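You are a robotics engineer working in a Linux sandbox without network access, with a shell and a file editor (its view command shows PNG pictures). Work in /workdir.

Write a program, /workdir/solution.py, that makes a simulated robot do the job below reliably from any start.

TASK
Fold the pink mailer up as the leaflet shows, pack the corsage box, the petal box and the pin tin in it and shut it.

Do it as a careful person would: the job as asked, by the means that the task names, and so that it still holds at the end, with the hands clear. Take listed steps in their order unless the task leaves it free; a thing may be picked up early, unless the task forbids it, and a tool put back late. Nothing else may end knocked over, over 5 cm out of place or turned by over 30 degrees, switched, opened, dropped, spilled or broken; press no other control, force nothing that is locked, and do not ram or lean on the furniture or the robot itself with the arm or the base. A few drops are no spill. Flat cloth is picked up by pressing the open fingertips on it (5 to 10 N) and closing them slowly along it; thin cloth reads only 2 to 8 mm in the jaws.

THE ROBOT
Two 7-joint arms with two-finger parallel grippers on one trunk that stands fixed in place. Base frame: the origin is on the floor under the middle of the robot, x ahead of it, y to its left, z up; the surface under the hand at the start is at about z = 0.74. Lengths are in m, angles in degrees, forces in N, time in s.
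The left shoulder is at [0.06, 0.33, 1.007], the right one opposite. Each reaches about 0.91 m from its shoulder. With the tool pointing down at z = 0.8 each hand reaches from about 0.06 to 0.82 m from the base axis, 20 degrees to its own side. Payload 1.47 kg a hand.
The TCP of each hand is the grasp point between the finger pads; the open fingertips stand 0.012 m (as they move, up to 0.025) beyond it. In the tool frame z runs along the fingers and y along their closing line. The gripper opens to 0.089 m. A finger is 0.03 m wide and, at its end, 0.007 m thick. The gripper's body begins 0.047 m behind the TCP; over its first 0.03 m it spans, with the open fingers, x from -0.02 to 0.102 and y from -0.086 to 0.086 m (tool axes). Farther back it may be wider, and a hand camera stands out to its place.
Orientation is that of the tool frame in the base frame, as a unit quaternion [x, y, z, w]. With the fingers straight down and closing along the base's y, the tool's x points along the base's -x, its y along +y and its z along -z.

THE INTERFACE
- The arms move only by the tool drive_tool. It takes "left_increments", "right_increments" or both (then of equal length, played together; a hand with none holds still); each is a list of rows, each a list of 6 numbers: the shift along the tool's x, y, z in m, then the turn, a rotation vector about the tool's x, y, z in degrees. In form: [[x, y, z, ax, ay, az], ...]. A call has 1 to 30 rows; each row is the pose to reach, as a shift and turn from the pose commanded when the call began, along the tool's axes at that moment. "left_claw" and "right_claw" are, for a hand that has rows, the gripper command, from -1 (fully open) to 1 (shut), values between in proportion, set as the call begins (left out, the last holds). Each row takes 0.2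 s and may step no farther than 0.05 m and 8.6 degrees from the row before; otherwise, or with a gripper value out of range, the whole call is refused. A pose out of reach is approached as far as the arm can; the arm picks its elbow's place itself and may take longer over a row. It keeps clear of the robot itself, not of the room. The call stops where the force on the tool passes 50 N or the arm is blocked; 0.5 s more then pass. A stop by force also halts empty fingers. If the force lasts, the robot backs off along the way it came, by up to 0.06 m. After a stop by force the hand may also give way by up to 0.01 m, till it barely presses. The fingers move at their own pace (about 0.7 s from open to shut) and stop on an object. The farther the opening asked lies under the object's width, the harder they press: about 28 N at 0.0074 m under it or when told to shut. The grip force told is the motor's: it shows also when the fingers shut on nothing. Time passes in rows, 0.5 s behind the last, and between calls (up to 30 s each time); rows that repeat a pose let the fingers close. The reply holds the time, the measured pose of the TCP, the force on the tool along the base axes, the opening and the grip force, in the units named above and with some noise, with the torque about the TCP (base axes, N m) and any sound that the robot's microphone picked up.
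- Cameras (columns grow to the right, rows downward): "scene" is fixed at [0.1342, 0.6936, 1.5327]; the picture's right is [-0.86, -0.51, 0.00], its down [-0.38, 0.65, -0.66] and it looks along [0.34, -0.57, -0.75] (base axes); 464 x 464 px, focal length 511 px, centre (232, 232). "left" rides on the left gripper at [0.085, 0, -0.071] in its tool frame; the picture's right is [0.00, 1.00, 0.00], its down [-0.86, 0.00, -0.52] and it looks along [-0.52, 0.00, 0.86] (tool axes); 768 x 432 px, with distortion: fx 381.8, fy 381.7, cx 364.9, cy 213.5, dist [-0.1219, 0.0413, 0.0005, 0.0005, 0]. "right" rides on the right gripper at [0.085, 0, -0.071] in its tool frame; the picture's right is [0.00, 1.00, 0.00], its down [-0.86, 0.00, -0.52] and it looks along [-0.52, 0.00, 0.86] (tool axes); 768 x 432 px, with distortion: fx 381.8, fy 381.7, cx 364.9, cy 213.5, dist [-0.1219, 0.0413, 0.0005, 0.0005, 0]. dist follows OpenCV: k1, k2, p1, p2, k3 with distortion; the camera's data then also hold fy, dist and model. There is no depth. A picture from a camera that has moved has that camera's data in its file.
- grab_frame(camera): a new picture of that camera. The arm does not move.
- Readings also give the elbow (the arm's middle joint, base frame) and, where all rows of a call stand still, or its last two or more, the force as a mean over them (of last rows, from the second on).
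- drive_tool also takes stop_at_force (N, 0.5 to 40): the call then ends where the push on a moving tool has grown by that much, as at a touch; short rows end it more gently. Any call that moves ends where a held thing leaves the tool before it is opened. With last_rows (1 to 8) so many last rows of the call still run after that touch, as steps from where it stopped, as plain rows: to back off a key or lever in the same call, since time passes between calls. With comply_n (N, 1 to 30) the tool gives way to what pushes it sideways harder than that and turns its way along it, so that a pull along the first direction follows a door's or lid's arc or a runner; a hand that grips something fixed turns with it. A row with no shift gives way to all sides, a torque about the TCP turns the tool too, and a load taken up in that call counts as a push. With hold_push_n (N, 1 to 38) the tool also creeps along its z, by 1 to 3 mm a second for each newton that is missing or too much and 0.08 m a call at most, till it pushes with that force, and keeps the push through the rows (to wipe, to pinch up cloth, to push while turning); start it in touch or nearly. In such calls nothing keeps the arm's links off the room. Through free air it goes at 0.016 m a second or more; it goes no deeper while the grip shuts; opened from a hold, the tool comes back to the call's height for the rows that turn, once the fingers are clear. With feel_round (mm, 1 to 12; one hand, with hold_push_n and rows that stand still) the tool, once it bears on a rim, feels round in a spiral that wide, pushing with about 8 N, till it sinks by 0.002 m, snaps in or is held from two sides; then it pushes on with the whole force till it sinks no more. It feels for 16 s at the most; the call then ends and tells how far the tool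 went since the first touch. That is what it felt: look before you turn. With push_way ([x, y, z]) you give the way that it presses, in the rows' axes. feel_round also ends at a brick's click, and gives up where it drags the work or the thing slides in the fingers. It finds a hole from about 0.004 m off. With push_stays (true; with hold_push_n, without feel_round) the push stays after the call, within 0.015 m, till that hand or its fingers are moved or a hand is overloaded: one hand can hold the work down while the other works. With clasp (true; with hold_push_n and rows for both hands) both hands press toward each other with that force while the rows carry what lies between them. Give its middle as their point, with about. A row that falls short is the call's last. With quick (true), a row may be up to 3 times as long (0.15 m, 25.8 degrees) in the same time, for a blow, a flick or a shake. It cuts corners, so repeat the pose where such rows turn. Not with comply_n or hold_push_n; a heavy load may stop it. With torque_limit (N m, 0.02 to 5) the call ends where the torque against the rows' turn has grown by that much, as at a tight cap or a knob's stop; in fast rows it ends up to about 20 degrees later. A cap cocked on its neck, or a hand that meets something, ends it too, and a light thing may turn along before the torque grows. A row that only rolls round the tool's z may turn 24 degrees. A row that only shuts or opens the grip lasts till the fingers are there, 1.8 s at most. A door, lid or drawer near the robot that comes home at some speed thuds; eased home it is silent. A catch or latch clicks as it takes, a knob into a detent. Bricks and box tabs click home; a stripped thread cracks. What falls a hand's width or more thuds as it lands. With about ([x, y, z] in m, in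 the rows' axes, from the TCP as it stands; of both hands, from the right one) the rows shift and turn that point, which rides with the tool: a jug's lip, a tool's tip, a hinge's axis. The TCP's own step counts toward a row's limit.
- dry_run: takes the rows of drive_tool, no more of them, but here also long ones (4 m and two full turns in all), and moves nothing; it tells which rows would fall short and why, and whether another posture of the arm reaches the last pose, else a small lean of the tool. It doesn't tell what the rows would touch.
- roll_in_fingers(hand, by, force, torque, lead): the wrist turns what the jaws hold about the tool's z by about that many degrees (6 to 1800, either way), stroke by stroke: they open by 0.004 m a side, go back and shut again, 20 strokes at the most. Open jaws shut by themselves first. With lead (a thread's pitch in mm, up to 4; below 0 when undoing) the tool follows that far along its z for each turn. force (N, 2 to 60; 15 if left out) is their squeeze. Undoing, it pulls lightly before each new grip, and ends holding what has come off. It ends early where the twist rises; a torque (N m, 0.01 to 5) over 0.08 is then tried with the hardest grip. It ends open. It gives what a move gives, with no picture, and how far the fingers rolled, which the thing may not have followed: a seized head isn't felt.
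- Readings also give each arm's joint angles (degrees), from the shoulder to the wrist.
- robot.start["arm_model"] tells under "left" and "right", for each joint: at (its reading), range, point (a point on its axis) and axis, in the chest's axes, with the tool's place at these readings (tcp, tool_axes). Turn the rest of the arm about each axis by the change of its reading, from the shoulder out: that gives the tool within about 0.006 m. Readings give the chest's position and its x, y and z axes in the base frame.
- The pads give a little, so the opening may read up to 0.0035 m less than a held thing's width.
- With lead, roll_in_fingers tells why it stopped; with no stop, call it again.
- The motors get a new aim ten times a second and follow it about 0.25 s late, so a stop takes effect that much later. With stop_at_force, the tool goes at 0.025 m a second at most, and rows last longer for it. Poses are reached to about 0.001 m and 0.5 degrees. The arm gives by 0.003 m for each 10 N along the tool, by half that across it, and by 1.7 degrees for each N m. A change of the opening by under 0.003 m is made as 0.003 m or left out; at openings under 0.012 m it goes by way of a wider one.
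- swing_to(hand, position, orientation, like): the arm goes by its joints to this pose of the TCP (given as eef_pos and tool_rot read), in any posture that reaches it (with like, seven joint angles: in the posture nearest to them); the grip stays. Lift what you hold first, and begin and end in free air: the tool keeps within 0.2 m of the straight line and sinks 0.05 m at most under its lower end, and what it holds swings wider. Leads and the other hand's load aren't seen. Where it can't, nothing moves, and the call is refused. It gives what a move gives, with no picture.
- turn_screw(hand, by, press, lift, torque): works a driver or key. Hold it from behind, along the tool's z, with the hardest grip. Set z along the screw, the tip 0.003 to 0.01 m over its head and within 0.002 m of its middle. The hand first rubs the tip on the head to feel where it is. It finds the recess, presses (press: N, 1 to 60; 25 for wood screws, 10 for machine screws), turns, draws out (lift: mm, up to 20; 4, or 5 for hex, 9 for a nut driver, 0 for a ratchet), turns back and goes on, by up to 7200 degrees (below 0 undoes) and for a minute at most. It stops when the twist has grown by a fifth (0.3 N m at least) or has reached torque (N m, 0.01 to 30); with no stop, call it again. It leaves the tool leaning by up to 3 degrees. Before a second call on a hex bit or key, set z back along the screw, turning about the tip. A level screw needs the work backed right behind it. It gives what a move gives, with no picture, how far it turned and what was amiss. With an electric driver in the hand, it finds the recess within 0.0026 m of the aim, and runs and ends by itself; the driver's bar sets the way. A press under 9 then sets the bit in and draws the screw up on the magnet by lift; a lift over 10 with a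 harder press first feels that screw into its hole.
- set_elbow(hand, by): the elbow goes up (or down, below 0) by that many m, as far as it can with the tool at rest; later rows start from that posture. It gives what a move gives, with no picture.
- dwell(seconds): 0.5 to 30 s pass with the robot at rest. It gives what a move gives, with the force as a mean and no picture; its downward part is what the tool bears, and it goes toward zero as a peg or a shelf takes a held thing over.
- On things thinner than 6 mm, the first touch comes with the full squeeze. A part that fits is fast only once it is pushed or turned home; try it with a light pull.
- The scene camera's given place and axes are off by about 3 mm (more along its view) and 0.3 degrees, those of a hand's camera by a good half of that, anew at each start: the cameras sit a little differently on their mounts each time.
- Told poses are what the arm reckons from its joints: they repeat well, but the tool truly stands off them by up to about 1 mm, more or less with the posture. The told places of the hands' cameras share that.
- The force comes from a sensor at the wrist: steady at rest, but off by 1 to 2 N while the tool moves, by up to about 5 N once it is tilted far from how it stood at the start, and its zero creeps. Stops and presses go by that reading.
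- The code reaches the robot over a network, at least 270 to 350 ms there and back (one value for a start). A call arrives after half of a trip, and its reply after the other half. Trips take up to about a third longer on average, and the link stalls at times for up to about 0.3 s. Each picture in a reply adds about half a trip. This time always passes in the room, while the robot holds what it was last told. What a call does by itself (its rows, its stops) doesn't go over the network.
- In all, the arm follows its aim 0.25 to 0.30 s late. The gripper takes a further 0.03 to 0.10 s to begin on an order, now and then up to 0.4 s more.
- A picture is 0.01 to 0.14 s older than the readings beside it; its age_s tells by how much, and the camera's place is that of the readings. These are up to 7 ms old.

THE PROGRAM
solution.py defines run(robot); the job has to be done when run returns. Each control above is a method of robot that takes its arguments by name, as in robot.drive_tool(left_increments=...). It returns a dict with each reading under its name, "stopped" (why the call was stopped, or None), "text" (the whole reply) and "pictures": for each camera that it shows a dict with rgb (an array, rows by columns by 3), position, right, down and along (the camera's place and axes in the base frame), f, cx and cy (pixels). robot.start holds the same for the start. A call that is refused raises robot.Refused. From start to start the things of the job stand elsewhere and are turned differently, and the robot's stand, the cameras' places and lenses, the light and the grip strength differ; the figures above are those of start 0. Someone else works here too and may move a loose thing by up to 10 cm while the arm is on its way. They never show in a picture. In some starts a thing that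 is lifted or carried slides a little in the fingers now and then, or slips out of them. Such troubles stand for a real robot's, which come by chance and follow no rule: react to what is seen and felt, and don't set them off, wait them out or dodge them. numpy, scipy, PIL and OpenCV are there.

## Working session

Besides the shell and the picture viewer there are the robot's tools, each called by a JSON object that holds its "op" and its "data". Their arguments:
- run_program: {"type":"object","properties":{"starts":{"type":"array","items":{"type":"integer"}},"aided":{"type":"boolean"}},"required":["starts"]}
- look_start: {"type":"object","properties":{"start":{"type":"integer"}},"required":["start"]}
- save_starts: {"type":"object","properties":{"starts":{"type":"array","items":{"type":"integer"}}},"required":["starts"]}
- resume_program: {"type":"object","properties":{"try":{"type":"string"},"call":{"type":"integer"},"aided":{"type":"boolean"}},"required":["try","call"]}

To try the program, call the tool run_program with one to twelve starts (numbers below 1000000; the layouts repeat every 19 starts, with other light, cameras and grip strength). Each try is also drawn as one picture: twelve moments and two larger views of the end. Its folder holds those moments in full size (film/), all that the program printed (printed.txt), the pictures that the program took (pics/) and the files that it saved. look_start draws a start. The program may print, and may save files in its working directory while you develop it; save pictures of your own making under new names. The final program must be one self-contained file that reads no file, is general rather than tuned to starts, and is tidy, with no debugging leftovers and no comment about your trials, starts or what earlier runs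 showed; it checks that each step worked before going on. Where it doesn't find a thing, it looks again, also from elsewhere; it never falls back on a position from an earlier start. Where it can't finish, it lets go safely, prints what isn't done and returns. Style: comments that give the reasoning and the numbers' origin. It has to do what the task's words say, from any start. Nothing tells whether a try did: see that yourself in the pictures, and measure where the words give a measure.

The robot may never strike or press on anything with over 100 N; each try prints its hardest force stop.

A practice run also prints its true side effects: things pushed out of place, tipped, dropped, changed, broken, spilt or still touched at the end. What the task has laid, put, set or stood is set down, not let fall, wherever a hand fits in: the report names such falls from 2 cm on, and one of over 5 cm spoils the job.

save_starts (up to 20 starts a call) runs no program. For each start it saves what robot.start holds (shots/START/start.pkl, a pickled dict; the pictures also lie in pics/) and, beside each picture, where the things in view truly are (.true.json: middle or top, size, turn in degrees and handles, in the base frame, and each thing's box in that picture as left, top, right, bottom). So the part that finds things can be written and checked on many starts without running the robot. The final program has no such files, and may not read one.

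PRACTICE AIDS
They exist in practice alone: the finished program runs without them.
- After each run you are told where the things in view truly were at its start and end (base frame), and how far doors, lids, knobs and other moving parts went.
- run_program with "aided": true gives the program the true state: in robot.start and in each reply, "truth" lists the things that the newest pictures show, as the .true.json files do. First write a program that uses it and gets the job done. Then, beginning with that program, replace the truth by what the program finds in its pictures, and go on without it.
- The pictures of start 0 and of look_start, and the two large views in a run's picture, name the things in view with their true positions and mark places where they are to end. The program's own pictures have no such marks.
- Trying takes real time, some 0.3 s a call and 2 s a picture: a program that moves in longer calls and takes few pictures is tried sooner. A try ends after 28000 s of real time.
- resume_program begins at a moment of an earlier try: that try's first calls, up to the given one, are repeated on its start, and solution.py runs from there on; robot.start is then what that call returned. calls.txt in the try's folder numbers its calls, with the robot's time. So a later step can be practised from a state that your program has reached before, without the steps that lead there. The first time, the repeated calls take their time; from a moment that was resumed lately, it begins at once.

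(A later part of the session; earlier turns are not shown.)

```bash
cd /workdir && wc -l fin/*.py && cat fin/j_lid.py fin/k_run.py
```

```text
  106 fin/a_geom.py
   93 fin/b_model.py
  220 fin/c_see.py
  140 fin/d_find.py
  198 fin/e_rig.py
  146 fin/f_job.py
  177 fin/g_flat.py
  208 fin/h_walls.py
  131 fin/i_pack.py
  139 fin/j_lid.py
   69 fin/k_run.py
 1627 total


# ---------------------------------------------------------------- the lid

# Corners of the two shut fingertips and of their thicker part behind, from the tip, in tool axes.
FINGERTIP = np.array([(x, y, 0) for x in (-0.015, 0.015) for y in (-0.006, 0.006)]
                     + [(x, y, -0.012) for x in (-0.011, 0.011) for y in (-0.013, 0.013)])


def touching(P, point, normal):
    """Pose P, placed so that the shut fingers just touch the card at this point of its middle plane."""
    return P.put(point + normal * (CARD / 2 + (FINGERTIP @ (P.R.T @ -normal)).max()), TIP)


def toward_front(M, angle):
    """Direction at this angle from the blank's x, over the top toward the front wall."""
    return M.vec(cs(angle)[0], 0, cs(angle)[1])


def lid_pose(M, A, x, y, up, s, lean, at):
    """A pose given as for an upright lid (x behind it, up from its hinge), turned with it to angle A."""
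    return M.pose(LID_HINGE + V(x, y, up), -90 * s, lean, at).turned(M.vec(0, 1, 0), 90 - A, M.pt(*LID_HINGE))


def wing_pose(M, A, s, x, out, opening, swing=0):
    """From the side, the front fingertip at x behind the lid and `out` beyond the wing's hinge."""
    y = s * (0.092 + out)
    return lid_pose(M, A, x, y, 0.072 if s > 0 else 0.06, s, (0, 75 * s), (0, s * opening / 2, tip_z(opening))).turned(
        V(0, 0, -s), swing, M.pt(LID_HINGE[0] + x, y, 0))


def fold_wing(job, M, A, s, openings):
    """A finger rolls the wing round to the lid's inside, with the other finger behind the lid.
    Closing them then creases it without any push on the box. The hand stays on."""
    w = 0.051
    job.go(s, wing_pose(M, A, s, 0.028, 0.08, w, 15), wing_pose(M, A, s, 0.028, 0.04, w, 15), opening=w)
    job.go(s, *(wing_pose(M, A, s, 0.014 * cs(a)[0] - 0.039 * cs(a)[1], 0.037 * cs(a)[0] + 0.004 * cs(a)[1], w, 15 - a / 6)
                for a in range(0, 91, 15)), wing_pose(M, A, s, -0.039, -0.011, w), step=0.007)
    job.state[SIDE[s] + ' wing'] = 98
    job.grip(s, 0.036, wing_pose(M, A, s, -0.033, -0.011, 0.036))
    job.go(s, wing_pose(M, A, s, -0.033, -0.033, 0.036), step=0.006)
    for w in openings:
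        if job.grip(s, w, wing_pose(M, A, s, 0.0015 - max(w, 0.007), -0.033, max(w, 0.007))) < 0.009:
            break
    if not 0.004 < job.opening(s) < openings[-1] + 0.011:
        raise Hitch('the wing is not between the fingers')


def leave_wing(job, M, A, s):
    for w in (0.025, 0.045, 0.07):
        job.grip(s, w, wing_pose(M, A, s, 0.003 - w, -0.033, w))
    job.go(s, wing_pose(M, A, s, 0.008 - w, -0.03, w), wing_pose(M, A, s, 0.008 - w, 0.06, w), step=0.025)


def fold_flap(job, M, A):
    """A shut left finger bends the tuck flap to 150 degrees, which leaves it at 82."""
    def bending(angle):
        P = M.pose((0, 0, 0), -90, (np.interp(angle, (0, 60, 150), (12, 0, -12)), 15))
        point = (M.pt(*LID_HINGE) + 0.12 * toward_front(M, A) + M.vec(0, -0.01, 0)
                 + np.interp(angle, (0, 60), (0.043, 0.038)) * toward_front(M, A + angle))
        return touching(P, point, toward_front(M, A + angle - 90))

    job.go(1, bending(-25).up(0.04), bending(-25), opening=0)
    job.go(1, *(bending(a) for a in range(-15, 121, 15)), step=0.01)
    job.state['flap'] = 82
    job.go(1, *(bending(a) for a in (135, 142, 150, 158, 158)), step=0.005)
    job.go(1, *(bending(a) for a in range(140, 59, -20)), bending(60).up(0.03), step=0.015)


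def fold_lid_parts(job):
    """The left hand steadies the lid by its flap while the right folds its wing. The right then
    holds on, and the left folds the flap and the other wing."""
    job.let_go()
    job.both([watch_pose(job.box, 1)], [gate(job.box).up(0.05), watch_pose(job.box, -1)])
    job.drag(1, LID_X, job.edge.o[1])
    job.park(1)
    M = job.look({'lid': job.angle('lid')})
    A = job.lid_angle

    def on_flap(up):
        return lid_pose(M, A, 0, -0.04 + 0.36 * (up - 0.125), up, 1, (0, 20), TIP)

    flat = job.angle('flap') < 25
    job.go(1, M.pose((0.03, 0.15, 0.28), -90, (0, 25)), opening=0.05)
    if flat:
        job.go(1, on_flap(0.21), on_flap(0.195))
        job.go(1, on_flap(0.125), step=0.015)
        job.pinch(1, 'tuck flap')
    fold_wing(job, M, A, -1, (0.018, 0, 0))
    if flat:
        job.release(1, 0.03, on_flap(0.2))
    if job.angle('flap') < FLAP_IN:
        fold_flap(job, M, A)
    job.go(1, M.pose((0.08, 0.18, 0.24), -90, (5, 50)))
    # Shut only to 20 mm, this wing rests at 94 degrees and leaves more room for the things.
    fold_wing(job, M, A, 1, (0.026, 0.02) if job.angle('L wing') < 60 else (0.022, 0.012))
    for s in (1, -1):
        leave_wing(job, M, A, s)
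        job.park(s)
    job.look({'flap': 82, 'L wing': 94, 'R wing': 103}, {k: (0, 125) for k in ('flap', 'L wing', 'R wing')})


def shut_lid(job):
    """The left hand pushes the lid down. The right first keeps the box from sliding, then
    steers the flap in behind the front wall."""
    M, A = job.box, job.lid_angle

    def on_wall(z):
        return M.pose((-0.037, -0.091, z), 0, (0, -65), TIP)

    def pushing(angle):
        P = M.pose((0, 0, 0), 0, (np.interp(angle, (85, 150), (14, 0)), np.interp(angle, (110, 170), (50, 25))))
        point = M.pt(*LID_HINGE) + 0.092 * toward_front(M, angle) + M.vec(0, np.interp(angle, (105, 144), (0.03, -0.005)), 0)
        return touching(P, point, toward_front(M, angle - 90))

    def steering(lid, flap):
        hinge = M.pt(*LID_HINGE) + 0.12 * toward_front(M, lid) + M.vec(0, -0.028, 0)
        down = toward_front(M, lid + flap)
        reach = min(0.04, (hinge[2] - TABLE - 0.086) / -down[2])       # the fingertip stays above the front wall
        return touching(M.pose((0, 0, 0), 90, (-25, -48)), hinge + reach * down, toward_front(M, lid + flap - 90))

    if A < 125:
        job.go(-1, on_wall(0.09).moved(M.vec(0, -0.08, 0.04)), on_wall(0.085), opening=0)
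        job.go(-1, on_wall(0.06), step=0.002, touch=4)
        job.go(-1, job.aim[-1].up(-0.006), step=0.003)
    behind = 0.025 * toward_front(M, A - 90)
    job.go(1, pushing(A).moved(behind + M.vec(0.01, 0.13, 0.02)), pushing(A).moved(behind), opening=0)
    job.state['lid'] = 45
    if job.go(1, *(pushing(a) for a in np.linspace(min(A, 140), 144, 16)), step=0.01, touch=12):
        raise Hitch('a wing catches on the wall')
    first = steering(144, 55).moved(M.vec(-0.02, 0, 0.01))
    job.go(-1, job.aim[-1].moved(M.vec(0, -0.02, 0.02)), first.moved(M.vec(0, -0.09, 0)), first, step=0.03, opening=0)
    job.go(-1, *(steering(144, a) for a in range(60, 111, 10)), step=0.005)
    angles = np.linspace(144, 158, 8)
    job.play({1: [pushing(a) for a in angles], -1: [steering(a, np.interp(a, (150, 158), (110, 106))) for a in angles]})
    job.go(-1, job.aim[-1].moved(M.vec(-0.03, -0.01, 0.01)), job.aim[-1].moved(M.vec(-0.04, -0.1, 0.05)), step=0.02)
    job.go(1, *(pushing(a) for a in range(162, 191, 4)), step=0.003, touch=12)
    job.both([job.aim[1].up(0.1), watch_pose(M, 1)], [watch_pose(M, -1)], step=0.03)
    job.look({'lid': 90, 'flap': 90}, {'lid': (30, 95)})


# ---------------------------------------------------------------- the job

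WALLS_X = 0.48    # where the arms have the most room round the side walls
LID_X = 0.44      # nearer, so that the left arm reaches behind the upright lid
FLAP_IN = 68      # from this angle on, the steering finger can take the flap in


def fold_walls(job):
    """The leaflet's steps 2 to 5."""
    deeper = iter(np.arange(0, 0.1, 0.0025))      # each new try bends a fold a little farther

    def front_up():
        return job.angle('front') > 33

    job.achieve('calibrating the cameras', lambda: job.calibrated, calibrate)
    job.achieve('lifting the front wall', front_up, lift_front)
    job.achieve('creasing the front wall', lambda: job.angle('front') > 81,
                lambda job: crease_front(job, 0.0215 - next(deeper)))
    deeper = iter(np.arange(0, 0.1, 0.004))
    job.achieve('folding the back wall', lambda: job.angle('back') > 80 and 70 < job.lid_angle < 97,
                lambda job: fold_back(job, 0.073 - next(deeper)))
    job.achieve('moving the box', lambda: job.box.gap(Frame(WALLS_X, job.edge.o[1], 0)) < 0.02,
                Job.drag, -1, WALLS_X, job.edge.o[1])
    for s in (1, -1):
        job.achieve('folding the %s ears' % HAND[s],
                    lambda: min(job.angle(ear_name(s, end)) for end in (1, -1)) >= EAR_IN, fold_ears, s)
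    for s in (-1, 1):
        job.achieve('raising the %s side' % HAND[s], lambda: job.angle(SIDE[s] + ' outer') > 33, raise_side, s)
    for s in (1, -1):
        job.achieve('locking the %s wall' % HAND[s], lambda: job.tabs[s] >= 2, lock_side, s)


def lock_side(job, s):
    if not job.tabs[-s] and job.angle('back') < 86:
        square_back(job, s)
    roll_side(job, s)


def pack_things(job):
    job.achieve('moving the box', lambda: job.box.gap(Frame(LID_X, job.edge.o[1], 0)) < 0.02,
                Job.drag, 1, LID_X, job.edge.o[1])
    for name in [*ITEMS, *ITEMS]:         # twice, as setting one down may shift another
        job.achieve('packing the ' + name, lambda: is_packed(job, name), pack, name, tries=5)


def close_box(job):
    """The leaflet's steps 6 and 7."""
    job.achieve('folding the wings and the flap',
                lambda: min(job.angle('L wing'), job.angle('R wing')) > 86 and job.angle('flap') > FLAP_IN, fold_lid_parts)
    job.achieve('shutting the lid', lambda: job.lid_angle > 175, shut_lid)


def run(robot):
    job = Job(robot)
    stages = [('finding the things', survey), ('folding the mailer', fold_walls),
              ('packing', pack_things), ('shutting the mailer', close_box)]
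    for i, (_, stage) in enumerate(stages):
        try:
            stage(job)
        except (GiveUp, Hitch) as reason:
            print('Stopped: %s. Not done: %s.' % (reason, ', '.join(name for name, _ in stages[i:])))
            try:
                job.clear()
            except Hitch as hitch:
                print('The hands could not be raised: %s.' % hitch)
            return
    print('The mailer is folded, packed and shut.')
```

```bash
cd /workdir && cat fin/a_geom.py fin/b_model.py fin/c_see.py
```

```text
import math
import re

import cv2
import numpy as np
from scipy.spatial.transform import Rotation as Rot

TABLE = 0.74                       # height of the table top (task text)
HAND = {1: 'left', -1: 'right'}    # a side is +1 for left and -1 for right, as y is
SIDE = {1: 'L', -1: 'R'}


# ---------------------------------------------------------------- geometry

def V(*a):
    return np.array(a, float)


def cs(degrees):
    return V(math.cos(math.radians(degrees)), math.sin(math.radians(degrees)))


def spin(axis, degrees):
    return cv2.Rodrigues(np.asarray(axis, float) * math.radians(degrees))[0]


def wrap(degrees, period=360):
    return (degrees + period / 2) % period - period / 2


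def turn_between(A, B):
    return math.degrees(math.acos(min(1, max(-1, (np.trace(A.T @ B) - 1) / 2))))


def tip_z(opening):
    """How far the fingertips stand beyond the TCP: they swing on 55 mm links,
    from 0.012 m when open to 0.025 m when shut."""
    return math.sqrt(0.055 ** 2 - (opening / 2 - 0.009) ** 2) - 0.0299


TIP = (0, 0, tip_z(0))


class Pose:
    """A tool pose: the point `at` (tool axes) lies at p, the camera side heads
    to az, and the wrist leans from the upright by `lean` degrees along x, y."""

    def __init__(self, p, az, lean=(0, 0), at=(0, 0, 0)):
        self.p, self.az, self.lean, self.at = V(*p), float(az), V(*lean), V(*at)
        self.R = spin((-lean[1], lean[0], 0), 1) @ spin((0, 0, 1), az) @ np.diag([1., -1, -1])
        self.tcp = self.p - self.R @ self.at

    @staticmethod
    def of(tcp, R, az_near):
        up = -R[:, 2]
        s = math.hypot(up[0], up[1])
        lean = up[:2] / max(s, 1e-9) * math.degrees(math.atan2(s, up[2]))
        x = spin((-lean[1], lean[0], 0), -1) @ R[:, 0]
        return Pose(tcp, az_near + wrap(math.degrees(math.atan2(x[1], x[0])) - az_near), lean)

    def put(self, p, at):
        return Pose(p, self.az, self.lean, at)

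    def about(self, at):
        return self.put(self.tcp + self.R @ V(*at), at)

    def moved(self, d):
        return self.put(self.p + V(*d), self.at)

    def up(self, d):
        return self.moved((0, 0, d))

    def back(self, d):
        return self.moved(-d * self.R[:, 2])

    def toward(self, b, s):
        a = self.about(b.at)
        return Pose(a.p + s * (b.p - a.p), a.az + s * (b.az - a.az), a.lean + s * (b.lean - a.lean), b.at)

    def turned(self, axis, degrees, point):
        Q = spin(axis, degrees)
        return Pose.of(point + Q @ (self.tcp - point), Q @ self.R, self.az + degrees * axis[2]).about(self.at)


class Frame:
    """Axes on the table. The mailer's: origin under the middle of its floor,
    x toward the lid, y to the left."""

    def __init__(self, x, y, psi):
        self.o, self.psi, self.R = V(x, y, TABLE), psi, spin((0, 0, 1), psi)

    def pt(self, *p):
        return self.o + self.R @ V(*p)

    def vec(self, *d):
        return self.R @ V(*d)

    def local(self, p):
        return (np.asarray(p) - self.o) @ self.R

    def pose(self, p, az, lean=(0, 0), at=(0, 0, 0)):
        return Pose(self.pt(*p), az + self.psi, self.R[:2, :2] @ V(*lean), at)

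    def gap(self, other):
        """How far the two frames differ at the box's ends, 0.1 m from the middle."""
        return np.linalg.norm(self.o - other.o) + 0.1 * math.radians(abs(wrap(self.psi - other.psi)))


# ---------------------------------------------------------------- the mailer as a model

CARD = 0.003                       # thickness; the hinges lie in its middle
LID_HINGE = V(0.0635, 0, 0.0645)   # in the mailer's axes, with the back wall up


class Panel:
    """One convex panel, given in mm as it lies in the flat blank."""

    def __init__(self, parent, hinge, axis, outline):
        self.parent, self.axis = parent, axis
        self.hinge = V(*hinge, 1.5) / 1000
        c = np.array(outline, float) / 1000
        e = np.roll(c, -1, 0) - c
        n = np.c_[e[:, 1], -e[:, 0]] / np.linalg.norm(e, axis=1)[:, None]
        self.corners, self.normals = c, n * np.sign((c[0] - c.mean(0)) @ n[0])
        self.limits = (c * self.normals).sum(1)

    def holds(self, xy):
        return (xy @ self.normals.T <= self.limits).all(1)


def build_blank():
    """The panels, parents first. An angle is 0 when flat and 90 when folded up.
    The outlines are measured on pictures of the blank."""
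    def rect(x0, x1, y0, y1):
        return [(x0, y0), (x1, y0), (x1, y1), (x0, y1)]

    flap = [(244.5, 87.7), (284, 87.7), (293, 83.5), (299, 77), (302.3, 67)]
    ear = [(64.5, 99.9), (64.5, 157.7), (107.5, 157.7), (121, 133), (123.3, 99.9)]
    wing = [(239, 92), (220, 146.4), (177, 146.4), (159, 134.8), (141, 119.7), (131, 105), (126.5, 92)]
    P = {'floor': Panel(None, (0, 0), None, rect(-61.5, 61.5, -103.2, 103.2)),
         'front': Panel('floor', (-61.5, 0), (0, 1, 0), rect(-125, -61.5, -99.9, 99.9)),
         'back': Panel('floor', (61.5, 0), (0, -1, 0), rect(61.5, 124.5, -99.9, 99.9)),
         'lid': Panel('back', (124.5, 0), (0, -1, 0), rect(124.5, 244.5, -92.5, 92.5)),
         'flap': Panel('lid', (244.5, 0), (0, -1, 0), flap + [(x, -y) for x, y in flap[::-1]])}
    for s, n in SIDE.items():
        for name, parent, y0, outline in (
                ('front ear', 'front', 99.9, [(-x, y) for x, y in ear]),
                ('back ear', 'back', 99.9, ear),
                ('outer', 'floor', 103.2, rect(-63.4, 63.4, 103.2, 166.3)),
                ('top', n + ' outer', 166.3, rect(-59.2, 59.2, 166.3, 173.1)),
                ('inner', n + ' top', 173.1, [(-59.2, 173.1), (59.2, 173.1), (56.3, 234.7), (-56.3, 234.7)]),
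                ('wing', 'lid', 92, wing)):
            P[n + ' ' + name] = Panel(parent, (0, s * y0), (s, 0, 0), [(x, s * y) for x, y in outline])

    # Every 4 mm along each outline: the point, its outward normal, and whether
    # it is a cut edge (those show the flutes in black and white) or a fold.
    for name, p in P.items():
        xy, out = [], []
        for a, b, n in zip(p.corners, np.roll(p.corners, -1, 0), p.normals):
            k = max(1, round(np.linalg.norm(b - a) / 0.004))
            xy += [a + (b - a) * (i + 0.5) / k for i in range(k)]
            out += [n] * k
        xy, out = np.array(xy), np.array(out)
        keep = np.hypot(xy[:, 0] + 0.125, xy[:, 1]) > 0.013           # not the thumb notch
        keep &= (abs(xy[:, 1]) < 0.234) | (abs(abs(xy[:, 0]) - 0.032) > 0.012)   # nor the tabs
        p.rim, p.out = xy[keep], out[keep]
        p.cut = ~np.any([q.holds(p.rim + 0.0005 * p.out) for q in P.values() if q is not p], 0)
    return P


PANELS = build_blank()


def place(state):
    """Rotation and shift of each panel for a state: x, y, psi and hinge angles."""
    out = {'floor': (spin((0, 0, 1), state['psi']), V(state['x'], state['y'], TABLE))}
    for name, p in PANELS.items():
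        if p.parent:
            R, t = out[p.parent]
            Q = spin(p.axis, state.get(name, 0))
            out[name] = R @ Q, R @ (p.hinge - Q @ p.hinge) + t
    return out


def faces(state):
    """Both faces of every panel, as polygons in the base frame."""
    return [np.c_[PANELS[n].corners, np.full(len(PANELS[n].corners), z)] @ R.T + t
            for n, (R, t) in place(state).items() for z in (0, CARD)]


def first_hit(placed, eye, rays):
    """Depth at which each ray meets the mailer, inf where it misses."""
    depth = np.full(len(rays), np.inf)
    for name, (R, t) in placed.items():
        o, d = (eye - t) @ R, rays @ R
        s = ((CARD if o[2] > CARD / 2 else 0) - o[2]) / np.where(abs(d[:, 2]) < 1e-9, 1e-9, d[:, 2])
        hit = (s > 0) & (s < depth) & PANELS[name].holds(o[:2] + s[:, None] * d[:, :2])
        depth[hit] = s[hit]
    return depth


# ---------------------------------------------------------------- pictures

def chroma(rgb):
    """log(r/g), log(b/g) and log brightness: shade leaves the first two alone,
    and a colour cast only adds a constant to them."""
    L = np.log(cv2.GaussianBlur(rgb.astype(np.float32), (0, 0), 0.7) + 4)
    return L[..., 0] - L[..., 1], L[..., 2] - L[..., 1], L.mean(-1)


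def gripper_parts(pose, opening):
    """Corner points of the two fingers and of the body, a little enlarged."""
    def block(*levels):
        return np.array([(x, y, z) for z, xs, ys in levels for x in xs for y in ys]) @ pose.R.T + pose.tcp

    tip, w, x = tip_z(opening) + 0.002, opening / 2, (-0.017, 0.017)
    return [block((tip, x, s * V(w - 0.002, w + 0.009)), (tip - 0.012, x, s * V(w - 0.002, w + 0.016)),
                  (tip - 0.055, x, s * V(w - 0.002, w + 0.027))) for s in HAND] + [
        block((-0.035, (-0.028, 0.028), (-0.065, 0.065)), (-0.25, (-0.05, 0.05), (-0.055, 0.055)))]


class View:
    """A picture without its distortion, with colours taken relative to the wood.
    `mount` corrects the camera's told place (m) and axes (degrees), in its own axes."""

    def __init__(self, picture, mount, wood=None, blocks=()):
        self.mount = mount
        self.f, self.c = V(picture['f'], picture.get('fy', picture['f'])), V(picture['cx'], picture['cy'])
        self.rgb = np.ascontiguousarray(picture['rgb'])
        if picture.get('dist') is not None:
            K = np.array([[self.f[0], 0, self.c[0]], [0, self.f[1], self.c[1]], [0, 0, 1]])
            self.rgb = cv2.undistort(self.rgb, K, V(*picture['dist']))
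        self.told_eye = V(*picture['position'])
        self.told_axes = np.array([picture[k] for k in ('right', 'down', 'along')], float).T
        self.size = V(*self.rgb.shape[1::-1])
        self.free = np.ones(self.rgb.shape[:2], np.float32)      # 0 where a gripper hides the view
        for points in blocks:
            uv, depth = self.project(points)
            if depth.min() > 0.02:
                cv2.fillConvexPoly(self.free, cv2.convexHull(np.round(uv).astype(np.int32)), 0)
        colours = chroma(self.rgb)
        self.wood_colour = self.table_colour(colours) if wood is None else wood
        self.a, self.b, self.light = (c - float(w) for c, w in zip(colours, self.wood_colour))
        # Against the wood at (0, 0), pink lies at (0.12, 0.33) and white or grey at (-0.18, 0.28).
        lit = np.clip((self.light + 2.1) / 0.4, 0, 1) * self.free
        self.pink = np.clip(np.minimum((self.b + 0.4 * self.a) / 0.34, (self.a + 0.17) / 0.28), 0, 1) * lit
        self.wood = np.clip(1.6 - np.hypot(self.a, self.b) / 0.11, 0, 1) * lit

    def table_colour(self, colours):
        """The wood is the yellowest of the large patches on the table in front of the robot."""
        x, y = np.meshgrid(np.linspace(0.33, 0.68, 60), np.linspace(-0.45, 0.6, 150))
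        uv, depth = self.project(np.c_[x.ravel(), y.ravel(), np.full(x.size, TABLE)])
        u, v = np.round(uv[self.inside(uv) & (depth > 0.02)]).astype(int).T
        c = np.stack([layer[v, u] for layer in colours], 1)[self.free[v, u] > 0]
        middle = np.median(c[c[:, 1] <= np.percentile(c[:, 1], 20)], 0)
        for _ in range(3):
            middle = np.median(c[np.linalg.norm(c[:, :2] - middle[:2], axis=1) < 0.12], 0)
        return middle

    @property
    def eye(self):
        return self.told_eye + self.told_axes @ self.mount[:3]

    @property
    def axes(self):
        return self.told_axes @ spin(self.mount[3:], 1)

    def project(self, points):
        q = (points - self.eye) @ self.axes
        return self.c + self.f * q[..., :2] / np.maximum(q[..., 2:], 0.01), q[..., 2]

    def rays(self, uv):
        return np.c_[(uv - self.c) / self.f, np.ones(len(uv))] @ self.axes.T

    def on_plane(self, uv, z):
        d = self.rays(np.atleast_2d(uv))
        return self.eye + d * ((z - self.eye[2]) / d[:, 2:])

    def inside(self, uv, margin=0):
        return ((uv >= margin) & (uv <= self.size - 1 - margin)).all(-1)

    def sample(self, layer, uv):
        uv = uv.astype(np.float32)
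        return cv2.remap(layer, uv[..., 0], uv[..., 1], cv2.INTER_LINEAR, borderMode=cv2.BORDER_REPLICATE)

    def outline(self, polygons, shrink=1):
        """Mask of what the polygons cover, in a picture `shrink` times smaller."""
        mask = np.zeros((int(self.size[1]) // shrink, int(self.size[0]) // shrink), np.uint8)
        uv, depth = self.project(np.concatenate(polygons))
        uv = np.round(np.clip((uv + 0.5) / shrink - 0.5, -4000, 4000) * 16).astype(np.int32)
        ends = np.cumsum([len(p) for p in polygons])
        for i, j in zip(np.r_[0, ends], ends):
            if depth[i:j].min() > 0.02:
                cv2.fillConvexPoly(mask, uv[i:j], 1, shift=4)
        return mask


def area_score(views, layers, polygons, shrink):
    """Sum of each view's layer over what the polygons cover."""
    return sum(float((layer * v.outline(polygons, shrink)).sum()) for v, layer in zip(views, layers))


def shrunk(layer, shrink):
    h, w = layer.shape[0] // shrink, layer.shape[1] // shrink
    return cv2.resize(layer[:h * shrink, :w * shrink], (w, h), interpolation=cv2.INTER_AREA)


def climb(score, state, steps, halvings):
    """Pattern search: step along each unknown while that raises the score."""
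    best, steps = score(state), dict(steps)
    for _ in range(halvings + 1):
        for _ in range(12):
            before = best
            for key, d in steps.items():
                for trial in ({**state, key: state.get(key, 0) + d}, {**state, key: state.get(key, 0) - d}):
                    s = score(trial)
                    if s > best:
                        best, state = s, trial
                        break
            if best == before:
                break
        steps = {k: d / 2 for k, d in steps.items()}
    return state, best


def rim_points(view, state):
    """The outline points at which this view should show pink giving way to something else."""
    placed, rows = place(state), []
    for i, (name, (R, t)) in enumerate(placed.items()):
        p, eye = PANELS[name], (view.eye - t) @ R
        z = CARD if eye[2] > CARD / 2 else 0
        rim, out = np.c_[p.rim, np.full(len(p.rim), z)], np.c_[p.out, np.zeros(len(p.rim))]
        along = np.c_[-p.out[:, 1], p.out[:, 0], np.zeros(len(p.rim))]
        (uv, depth), (ua, _), (uo, _), (ub, _) = (
            view.project(q @ R.T + t) for q in (rim, rim + 0.001 * along, rim + 0.001 * out, rim + V(0, 0, CARD - 2 * z)))
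        n = (ua - uv)[:, ::-1] * (1, -1)
        n /= np.linalg.norm(n, axis=1)[:, None] + 1e-9
        n *= np.sign(((uo - uv) * n).sum(1))[:, None]
        stripe = p.cut & (((ub - uv) * n).sum(1) > 3.5)
        ok = (depth > 0.04) & view.inside(uv, 5)
        rows.append(np.c_[np.full(len(uv), i), rim, uv, n, depth, stripe][ok])
    rows = np.concatenate(rows)
    if not len(rows):
        return (), (), (), ()
    uv, n, depth, stripe = rows[:, 4:6], rows[:, 6:8], rows[:, 8], rows[:, 9] > 0
    here, within, near, beyond = first_hit(
        placed, view.eye, view.rays(np.concatenate([uv + k * n for k in (0, -4, 2.5, 6)]))).reshape(4, -1)
    ok = (here > depth - 0.001) & np.isfinite(within) & (stripe | (np.isinf(near) & np.isinf(beyond)))
    ok &= view.sample(view.free, uv[:, None] + V(-4, 0, 5)[:, None] * n[:, None]).min(1) > 0.9
    return rows[ok, 0].astype(int), rows[ok, 1:4], uv[ok], n[ok]


def find_edges(view, uv, n, reach):
    """Offset along each normal of the nearest clear step down from pink, and whether there is one."""
    k = np.arange(-reach - 3, reach + 4)
    p = view.sample(view.pink, uv[:, None] + k[:, None] * n[:, None])
    m = len(k)
    step = (p[:, :m - 5] + p[:, 1:m - 4]) / 2 - (p[:, 3:m - 2] + p[:, 4:m - 1]) / 2
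    at = k[2:m - 3]
    best = np.argmax(step * np.exp(-0.5 * (at / reach) ** 2), 1)
    i = np.arange(len(uv))
    fall = np.maximum(np.stack([p[i, best + j] - p[i, best + j + 1] for j in range(4)], 1), 0)
    return at[best] + fall @ V(-1.5, -0.5, 0.5, 1.5) / (fall.sum(1) + 1e-6), step[i, best] > 0.28


def agreement(views, state):
    """Edge points of the model that the pictures confirm, less half of those they don't."""
    total = 0
    for v in views:
        _, _, uv, n = rim_points(v, state)
        if len(uv):
            offset, found = find_edges(v, uv, n, 4)
            total += (1.5 * found * np.exp(-(offset / 3) ** 2) - 0.5).sum()
    return total


def fit_edges(views, state, spread, mounts=()):
    """Least squares on the pink edges. `spread` gives the unknowns and how far each may be off;
    the camera mounts given are solved for as well. Returns the state, the standard
    error of each unknown, and the share and count of edge points that agree."""
    keys = list(spread)
    sigma = np.r_[list(spread.values()), [0.003, 0.003, 0.003, 0.3, 0.3, 0.3] * len(mounts)]
    x0 = np.concatenate([[state.get(k, 0) for k in keys], *mounts])
    x, state = x0.copy(), dict(state)

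    def apply(x):
        state.update(zip(keys, x))
        for j, m in enumerate(mounts):
            m[:] = x[len(keys) + 6 * j:][:6]
        return np.array([np.c_[R, t] for R, t in place(state).values()])

    for reach in (16, 12, 8, 5, 4, 3):
        points = []
        for v in views:
            panel, local, uv, n = rim_points(v, state)
            if len(uv):
                offset, found = find_edges(v, uv, n, reach)
                points.append((v, panel, np.c_[local, np.ones(len(uv))], uv + offset[:, None] * n, n, found))
        if not points:
            return state, dict(spread), 0.0, 0

        def misfit(x):
            T = apply(x)
            return np.concatenate([((v.project(np.einsum('nij,nj->ni', T[panel], local))[0] - goal) * n).sum(1)
                                   for v, panel, local, goal, n, _ in points])

        found = np.concatenate([p[5] for p in points])
        r = misfit(x)
        J = np.stack([(misfit(x + 0.01 * sigma * e) - r) / 0.01 for e in np.eye(len(x))], 1)
        d = np.zeros(len(x))
        for scale in (1, 0.5, 0.3):
            # Neighbouring points err alike, so ten of them count as one measurement of a pixel.
            w = 0.1 * found / (1 + ((r + J @ d) / (scale * reach)) ** 2) ** 2
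            H = J.T @ (w[:, None] * J) + np.eye(len(x))
            d = -np.linalg.solve(H, J.T @ (w * r) + (x - x0) / sigma)
        x = x + d * sigma
        agree = found & (abs(misfit(x)) < 2)
    errors = dict(zip(keys, np.sqrt(np.diag(np.linalg.inv(H))) * sigma))
    return state, errors, float(agree.mean()), int(agree.sum())
```

```bash
cd /workdir && cat fin/e_rig.py fin/f_job.py
```

```text
# ---------------------------------------------------------------- the arms

class Hitch(Exception):
    """A step did not go as planned; the hands are to be cleared and the step tried again."""


class Slip(Hitch):
    """The robot reports that what a hand held has left it."""


class GiveUp(Exception):
    """The job can't be finished."""


def shoulder(s):
    return V(0.06, 0.33 * s, 1.007)


def beyond_reach(s, p):
    """How far a point lies outside of what an upright tool reaches with the elbow still bent."""
    return np.linalg.norm((p - shoulder(s))[:2]) - 0.66


class Linkage:
    """The robot's own model of an arm, used to foresee where the elbow will go."""

    def __init__(self, model):
        self.model = {k: np.array(v, float) for k, v in model.items()}

    def stand(self, angles):
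        """Each joint's point and axis, the TCP and the tool's axes."""
        m, R, t, points, axes = self.model, np.eye(3), V(0, 0, shoulder(1)[2]), [], []
        for point, axis, change in zip(m['point'], m['axis'], angles - m['at']):
            points.append(R @ point + t)
            axes.append(R @ axis)
            Q = spin(axis, change)
            R, t = R @ Q, t + R @ (point - Q @ point)
        return np.array(points), np.array(axes), R @ m['tcp'] + t, R @ m['tool_axes'].T

    def elbows(self, angles, rows):
        """The elbow after each row. The arm follows its rows with the least turning of its joints."""
        for row in rows:
            for _ in range(3):
                points, axes, tcp, R = self.stand(angles)
                J = np.c_[np.cross(axes, tcp - points), axes].T
                error = np.r_[row.tcp - tcp, cv2.Rodrigues(row.R @ R.T)[0].ravel()]
                angles = angles + np.degrees(J.T @ np.linalg.solve(J @ J.T + 1e-4 * np.eye(6), error))
            yield points[3]


ELBOW_Y = -0.41    # the room's wall stands as near as y = -0.52, and the elbow is 0.08 m thick on that side


class Arms:
    """Moves the tools along poses in the base frame. Everything is keyed by side."""

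    def __init__(self, robot):
        self.robot, self.last, self.aim, self.clicks = robot, robot.start, {}, 0
        self.right_arm = Linkage(robot.start['arm_model']['right'])
        for s in HAND:
            self.sync(s)

    def read(self, s, what):
        return np.array(self.last[HAND[s] + '_' + what], float)

    def opening(self, s):
        return float(self.read(s, 'opening'))

    def push(self, s):
        """Upward force on the tool."""
        return self.read(s, 'force')[2]

    @staticmethod
    def heading(s, p):
        """Heading of a point from this side's shoulder; the wrist turns about 175 degrees either way of it."""
        x, y, _ = p - shoulder(s)
        return math.degrees(math.atan2(y, x))

    def pose(self, s):
        p = self.read(s, 'eef_pos')
        near = self.aim[s].az if s in self.aim else self.heading(s, p) + s * self.read(s, 'joint angles')[6]
        return Pose.of(p, Rot.from_quat(self.read(s, 'tool_rot')).as_matrix(), near)

    def sync(self, s):
        """Rows count from the commanded pose, which a stop resets to the measured one."""
        self.aim[s] = self.pose(s).about(self.aim[s].at if s in self.aim else (0, 0, 0))

    def call(self, control, **arguments):
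        try:
            self.last = getattr(self.robot, control)(**arguments)
        except self.robot.Refused as refusal:
            raise Hitch('%s was refused: %s' % (control, refusal))
        self.clicks += sum(line.count('click') for line in self.last['text'].split('\n') if line.startswith('heard'))

    def line(self, start, poses, step=0.04, turn=8.0):
        """Rows from start through the poses, none longer than step (m) and turn (degrees)."""
        rows = []
        for a, b in zip([start, *poses], poses):
            n = max(1, math.ceil(np.linalg.norm(b.tcp - a.tcp) / step), math.ceil(abs(b.az - a.az) / turn))
            while True:
                part = [a.toward(b, k / n) for k in range(n + 1)]
                if all(np.linalg.norm(u.tcp - v.tcp) <= step + 1e-6 and turn_between(u.R, v.R) <= turn + 1e-3
                       for u, v in zip(part, part[1:])):
                    break
                n += 1
            rows += part[1:]
        return rows

    def rows_clear_of_wall(self, rows):
        """How many of these rows the right arm can play before its elbow nears the room's wall.
        If that is none, the elbow is first turned up, which brings it back over the shoulder."""
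        def count():
            limit = min(ELBOW_Y, self.read(-1, 'elbow')[1] - 0.005)
            elbows = self.right_arm.elbows(self.read(-1, 'joint angles'), rows)
            return next((i for i, elbow in enumerate(elbows) if elbow[1] < limit), len(rows))

        if count() < min(3, len(rows)):
            self.call('set_elbow', hand='right', by=0.3)
            if self.last['stopped'] or 'out of reach' in self.last['text']:
                self.sync(-1)
        return max(count(), 2)

    def play(self, paths, openings=None, touch=None):
        """Plays each hand's rows together. Returns whether the touch asked for was felt."""
        n = max(map(len, paths.values()))
        paths, misses = {s: list(rows) + [rows[-1]] * (n - len(rows)) for s, rows in paths.items()}, 0
        while any(paths.values()):
            n = self.rows_clear_of_wall(paths[-1][:30]) if -1 in paths else 30
            arguments = {'stop_at_force': touch} if touch else {}
            for s, rows in paths.items():
                c = self.aim[s]
                arguments[HAND[s] + '_increments'] = [
                    np.r_[(b.tcp - c.tcp) @ c.R, Rot.from_matrix(c.R.T @ b.R).as_rotvec(degrees=True)].tolist()
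                    for b in rows[:n]]
                if openings and s in openings:
                    arguments[HAND[s] + '_claw'] = float(np.clip(1 - 2 * openings[s] / 0.0889, -1, 1))
            self.call('drive_tool', **arguments)
            stop = self.last['stopped'] or ''
            short = re.search(r'out of reach.*?row (\d+).*', self.last['text'])
            row = re.search(r'row (\d+)', stop) or short
            n = int(row.group(1)) if row else n
            asked = {s: rows[:n][-1] for s, rows in paths.items()}
            self.aim.update(asked)
            paths = {s: rows[n:] for s, rows in paths.items()}
            if not stop and not short:
                continue
            for s in paths:
                self.sync(s)
            if 'as much as was asked' in stop:
                return True
            if stop:
                raise (Slip if 'left the tool' in stop else Hitch)(stop)
            # A row missed by a hair does no harm: go on from where the arm got to.
            misses += 1
            if misses > 3 or any(np.linalg.norm(self.aim[s].tcp - asked[s].tcp) > 0.012 for s in paths):
                raise Hitch(short.group(0))
            paths = {s: [self.aim[s].toward(row, 0.5) for row in rows[:1]] + rows for s, rows in paths.items()}
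        return False

    def go(self, s, *poses, step=0.04, turn=8.0, opening=None, touch=None):
        return self.play({s: self.line(self.aim[s], poses, step, turn)},
                         None if opening is None else {s: opening}, touch)

    def both(self, left, right, step=0.04, openings=None):
        self.play({1: self.line(self.aim[1], left, step), -1: self.line(self.aim[-1], right, step)}, openings)

    def grip(self, s, opening, pose=None):
        """Sets the opening and waits for it. Narrowing on a fold lets the card slide
        between the pads, which the robot takes for a loss; nothing is lost then."""
        for _ in range(3):
            try:
                self.play({s: self.line(self.aim[s], [pose]) + [pose] * 2 if pose else [self.aim[s]]}, {s: opening})
                break
            except Slip:
                continue
        return self.opening(s)

    def pinch(self, s, what):
        """Shuts on one layer of card, which reads 3 mm less the give of the pads."""
        if not 0.0012 < self.grip(s, 0) < 0.0055:
            raise Hitch('the fingers did not find the %s' % what)

    def release(self, s, opening, *away, step=0.04):
        """Opens, gives the fingers 0.8 s, then leaves."""
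        self.play({s: [self.aim[s]] * 4 + self.line(self.aim[s], away, step)}, {s: opening})

    def swing(self, s, pose, like=None):
        """Goes to a pose in free air by the joints, which also sets the posture: elbow up unless told."""
        heading = self.heading(s, pose.tcp)
        like = like or [-s * heading / 2, 0, -s * heading / 2, 120, 0, 70]
        self.call('swing_to', hand=HAND[s], position=pose.tcp.tolist(),
                  orientation=Rot.from_matrix(pose.R).as_quat().tolist(), like=[*like, s * (pose.az - heading)])
        self.aim[s] = pose
        self.sync(s)
        if self.last['stopped']:
            raise Hitch(self.last['stopped'])


# ---------------------------------------------------------------- looking, holding, trying again

def watch_pose(M, s):
    """Out of the way at the box's side, with all of the box in the hand's camera, and not too near the shoulder."""
    P = M.pose((-0.02, 0.24 * s, 0.21), -90 * s, (0, 55 * s))
    return P.moved((max(0, 0.41 - P.p[0]), 0, 0))


def hold_pose(M, s):
    """Pinching the front wall from above, leaning out so that the other hand has room."""
    return M.pose((-0.0615, 0.056 * s, 0.052), -90 * s, (0, 35 * s))


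class Job(Arms):
    """The arms together with what is known of the scene."""

    def __init__(self, robot):
        super().__init__(robot)
        self.mounts = {camera: np.zeros(6) for camera in robot.start['pictures']}
        self.woods, self.calibrated = {}, False
        self.state = {}       # the mailer: x, y, psi and the angles of the hinges worked so far
        self.things = {}      # where each thing to pack was last seen
        self.edge = None      # the table's front edge, at the y where the mailer is worked
        self.tabs = {1: 0, -1: 0}   # clicks heard from each side wall's two tabs
        self.holder = None    # the hand that has the front wall

    @property
    def box(self):
        return Frame(self.state['x'], self.state['y'], self.state['psi'])

    def angle(self, name):
        return self.state.get(name, 0)

    @property
    def lid_angle(self):
        """Against the table: 90 upright, 180 shut."""
        return self.angle('back') + self.angle('lid')

    def view(self, camera, reply=None):
        picture = (reply or self.robot.grab_frame(camera=camera))['pictures'][camera]
        blocks = [part for s in HAND for part in gripper_parts(self.pose(s), self.opening(s))]
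        view = View(picture, self.mounts[camera], self.woods.get(camera), blocks)
        self.woods[camera] = view.wood_colour
        return view

    def fit(self, views, expect=None, sweeps=None):
        """Updates the mailer's state if the pictures pin it down to 2 mm; tells whether they did."""
        guess = {**self.state, **(expect or {})}
        spread = {**{k: 4 for k in guess}, **{k: 12 for k in [*(expect or ()), *(sweeps or ())]},
                  'x': 0.02, 'y': 0.02, 'psi': 6}
        state, errors, share, count = find_mailer(views, guess, spread, sweeps)
        if share < 0.55 or count < 50 or max(errors['x'], errors['y']) > 0.002:
            return False
        self.state = state
        return True

    def look(self, expect=None, sweeps=None):
        """Measures the mailer with both hands' cameras. `expect` gives what the last moves should
        have changed, `sweeps` the range of each hinge that may not have followed."""
        for s in HAND:
            if s != self.holder:
                self.sync(s)
        if not self.fit([self.view(HAND[s]) for s in HAND], expect, sweeps):
            self.state.update(expect or {})
            raise Hitch('the mailer is not seen as expected')
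        return self.box

    def relocate(self):
        """Finds the mailer wherever it is and however its folds stand, from more than one place."""
        sweeps = {k: (-60, 110) for k in self.state if k in PANELS}
        for shift in ((0, 0, 0.03), (0.05, 0.03, 0.07), (-0.03, -0.03, 0.05)):
            views = [self.view(camera) for camera in self.mounts]
            self.state = search_mailer(views, self.state)
            M = Frame(self.state['x'], self.state['y'], 0)
            self.both(*([watch_pose(M, s).moved(shift)] for s in HAND))
            if self.fit([self.view(HAND[s]) for s in HAND], sweeps=sweeps):
                return
        raise GiveUp('the mailer can no longer be made out')

    def park(self, s):
        self.go(s, watch_pose(self.box, s))

    def hold(self, s, press=0.003, grasp=hold_pose):
        """Takes the front wall with this hand, pressing the box lightly onto the table, and parks the other.
        The pinch squares the box to the hand, so the frame returned is exact along x."""
        if self.holder != s:
            self.let_go()
            for _ in range(3):
                M = self.box
                self.play({s: self.line(self.aim[s], [hold_pose(M, s).up(0.13)]),
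                           -s: self.line(self.aim[-s], [watch_pose(M, -s)])}, {s: 0.04})
                if self.look().gap(M) < 0.025:
                    break
            P = grasp(self.box, s)
            self.go(s, P.up(0.05))
            self.go(s, P, step=0.012)
            self.pinch(s, 'front wall')
            self.holder = s
        self.go(s, grasp(self.box, s).up(-press))
        return self.box

    def let_go(self):
        if self.holder:
            s, self.holder = self.holder, None
            P = self.aim[s].up(0.003)
            self.go(s, P)
            self.release(s, 0.03, P.up(0.11))

    def drag(self, s, x, y):
        """Slides the box by its front wall to this place, square to the robot."""
        if Frame(x, y, 0).gap(self.box) > 0.012:
            self.hold(s, press=0)
            self.go(s, hold_pose(Frame(x, y, 0), s), step=0.012, turn=3)
            self.state.update(x=x, y=y, psi=0)
            self.let_go()

    def clear(self):
        """Lets go of everything and raises both hands out of the work."""
        self.holder = None
        for s in HAND:
            self.sync(s)
            self.grip(s, min(0.085, self.opening(s) + 0.012))
        for s in sorted(HAND, key=lambda s: -self.aim[s].tcp[2]):
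            out = self.aim[s].back(0.05)
            for poses in ([out, out.up(max(0.02, TABLE + 0.24 - out.tcp[2]))], [self.aim[s].up(0.1)]):
                try:
                    self.go(s, *poses, step=0.015)
                    break
                except Hitch:
                    continue

    def achieve(self, what, done, action, *arguments, tries=4):
        """Repeats an action until `done` says so. After a hitch the hands are cleared and the mailer is found anew."""
        for _ in range(tries):
            if done():
                return
            try:
                action(self, *arguments)
            except Hitch as hitch:
                print('%s: %s; looking again' % (what, hitch))
                self.clear()
                self.relocate()
        if not done():
            raise GiveUp(what + ' did not work')
```

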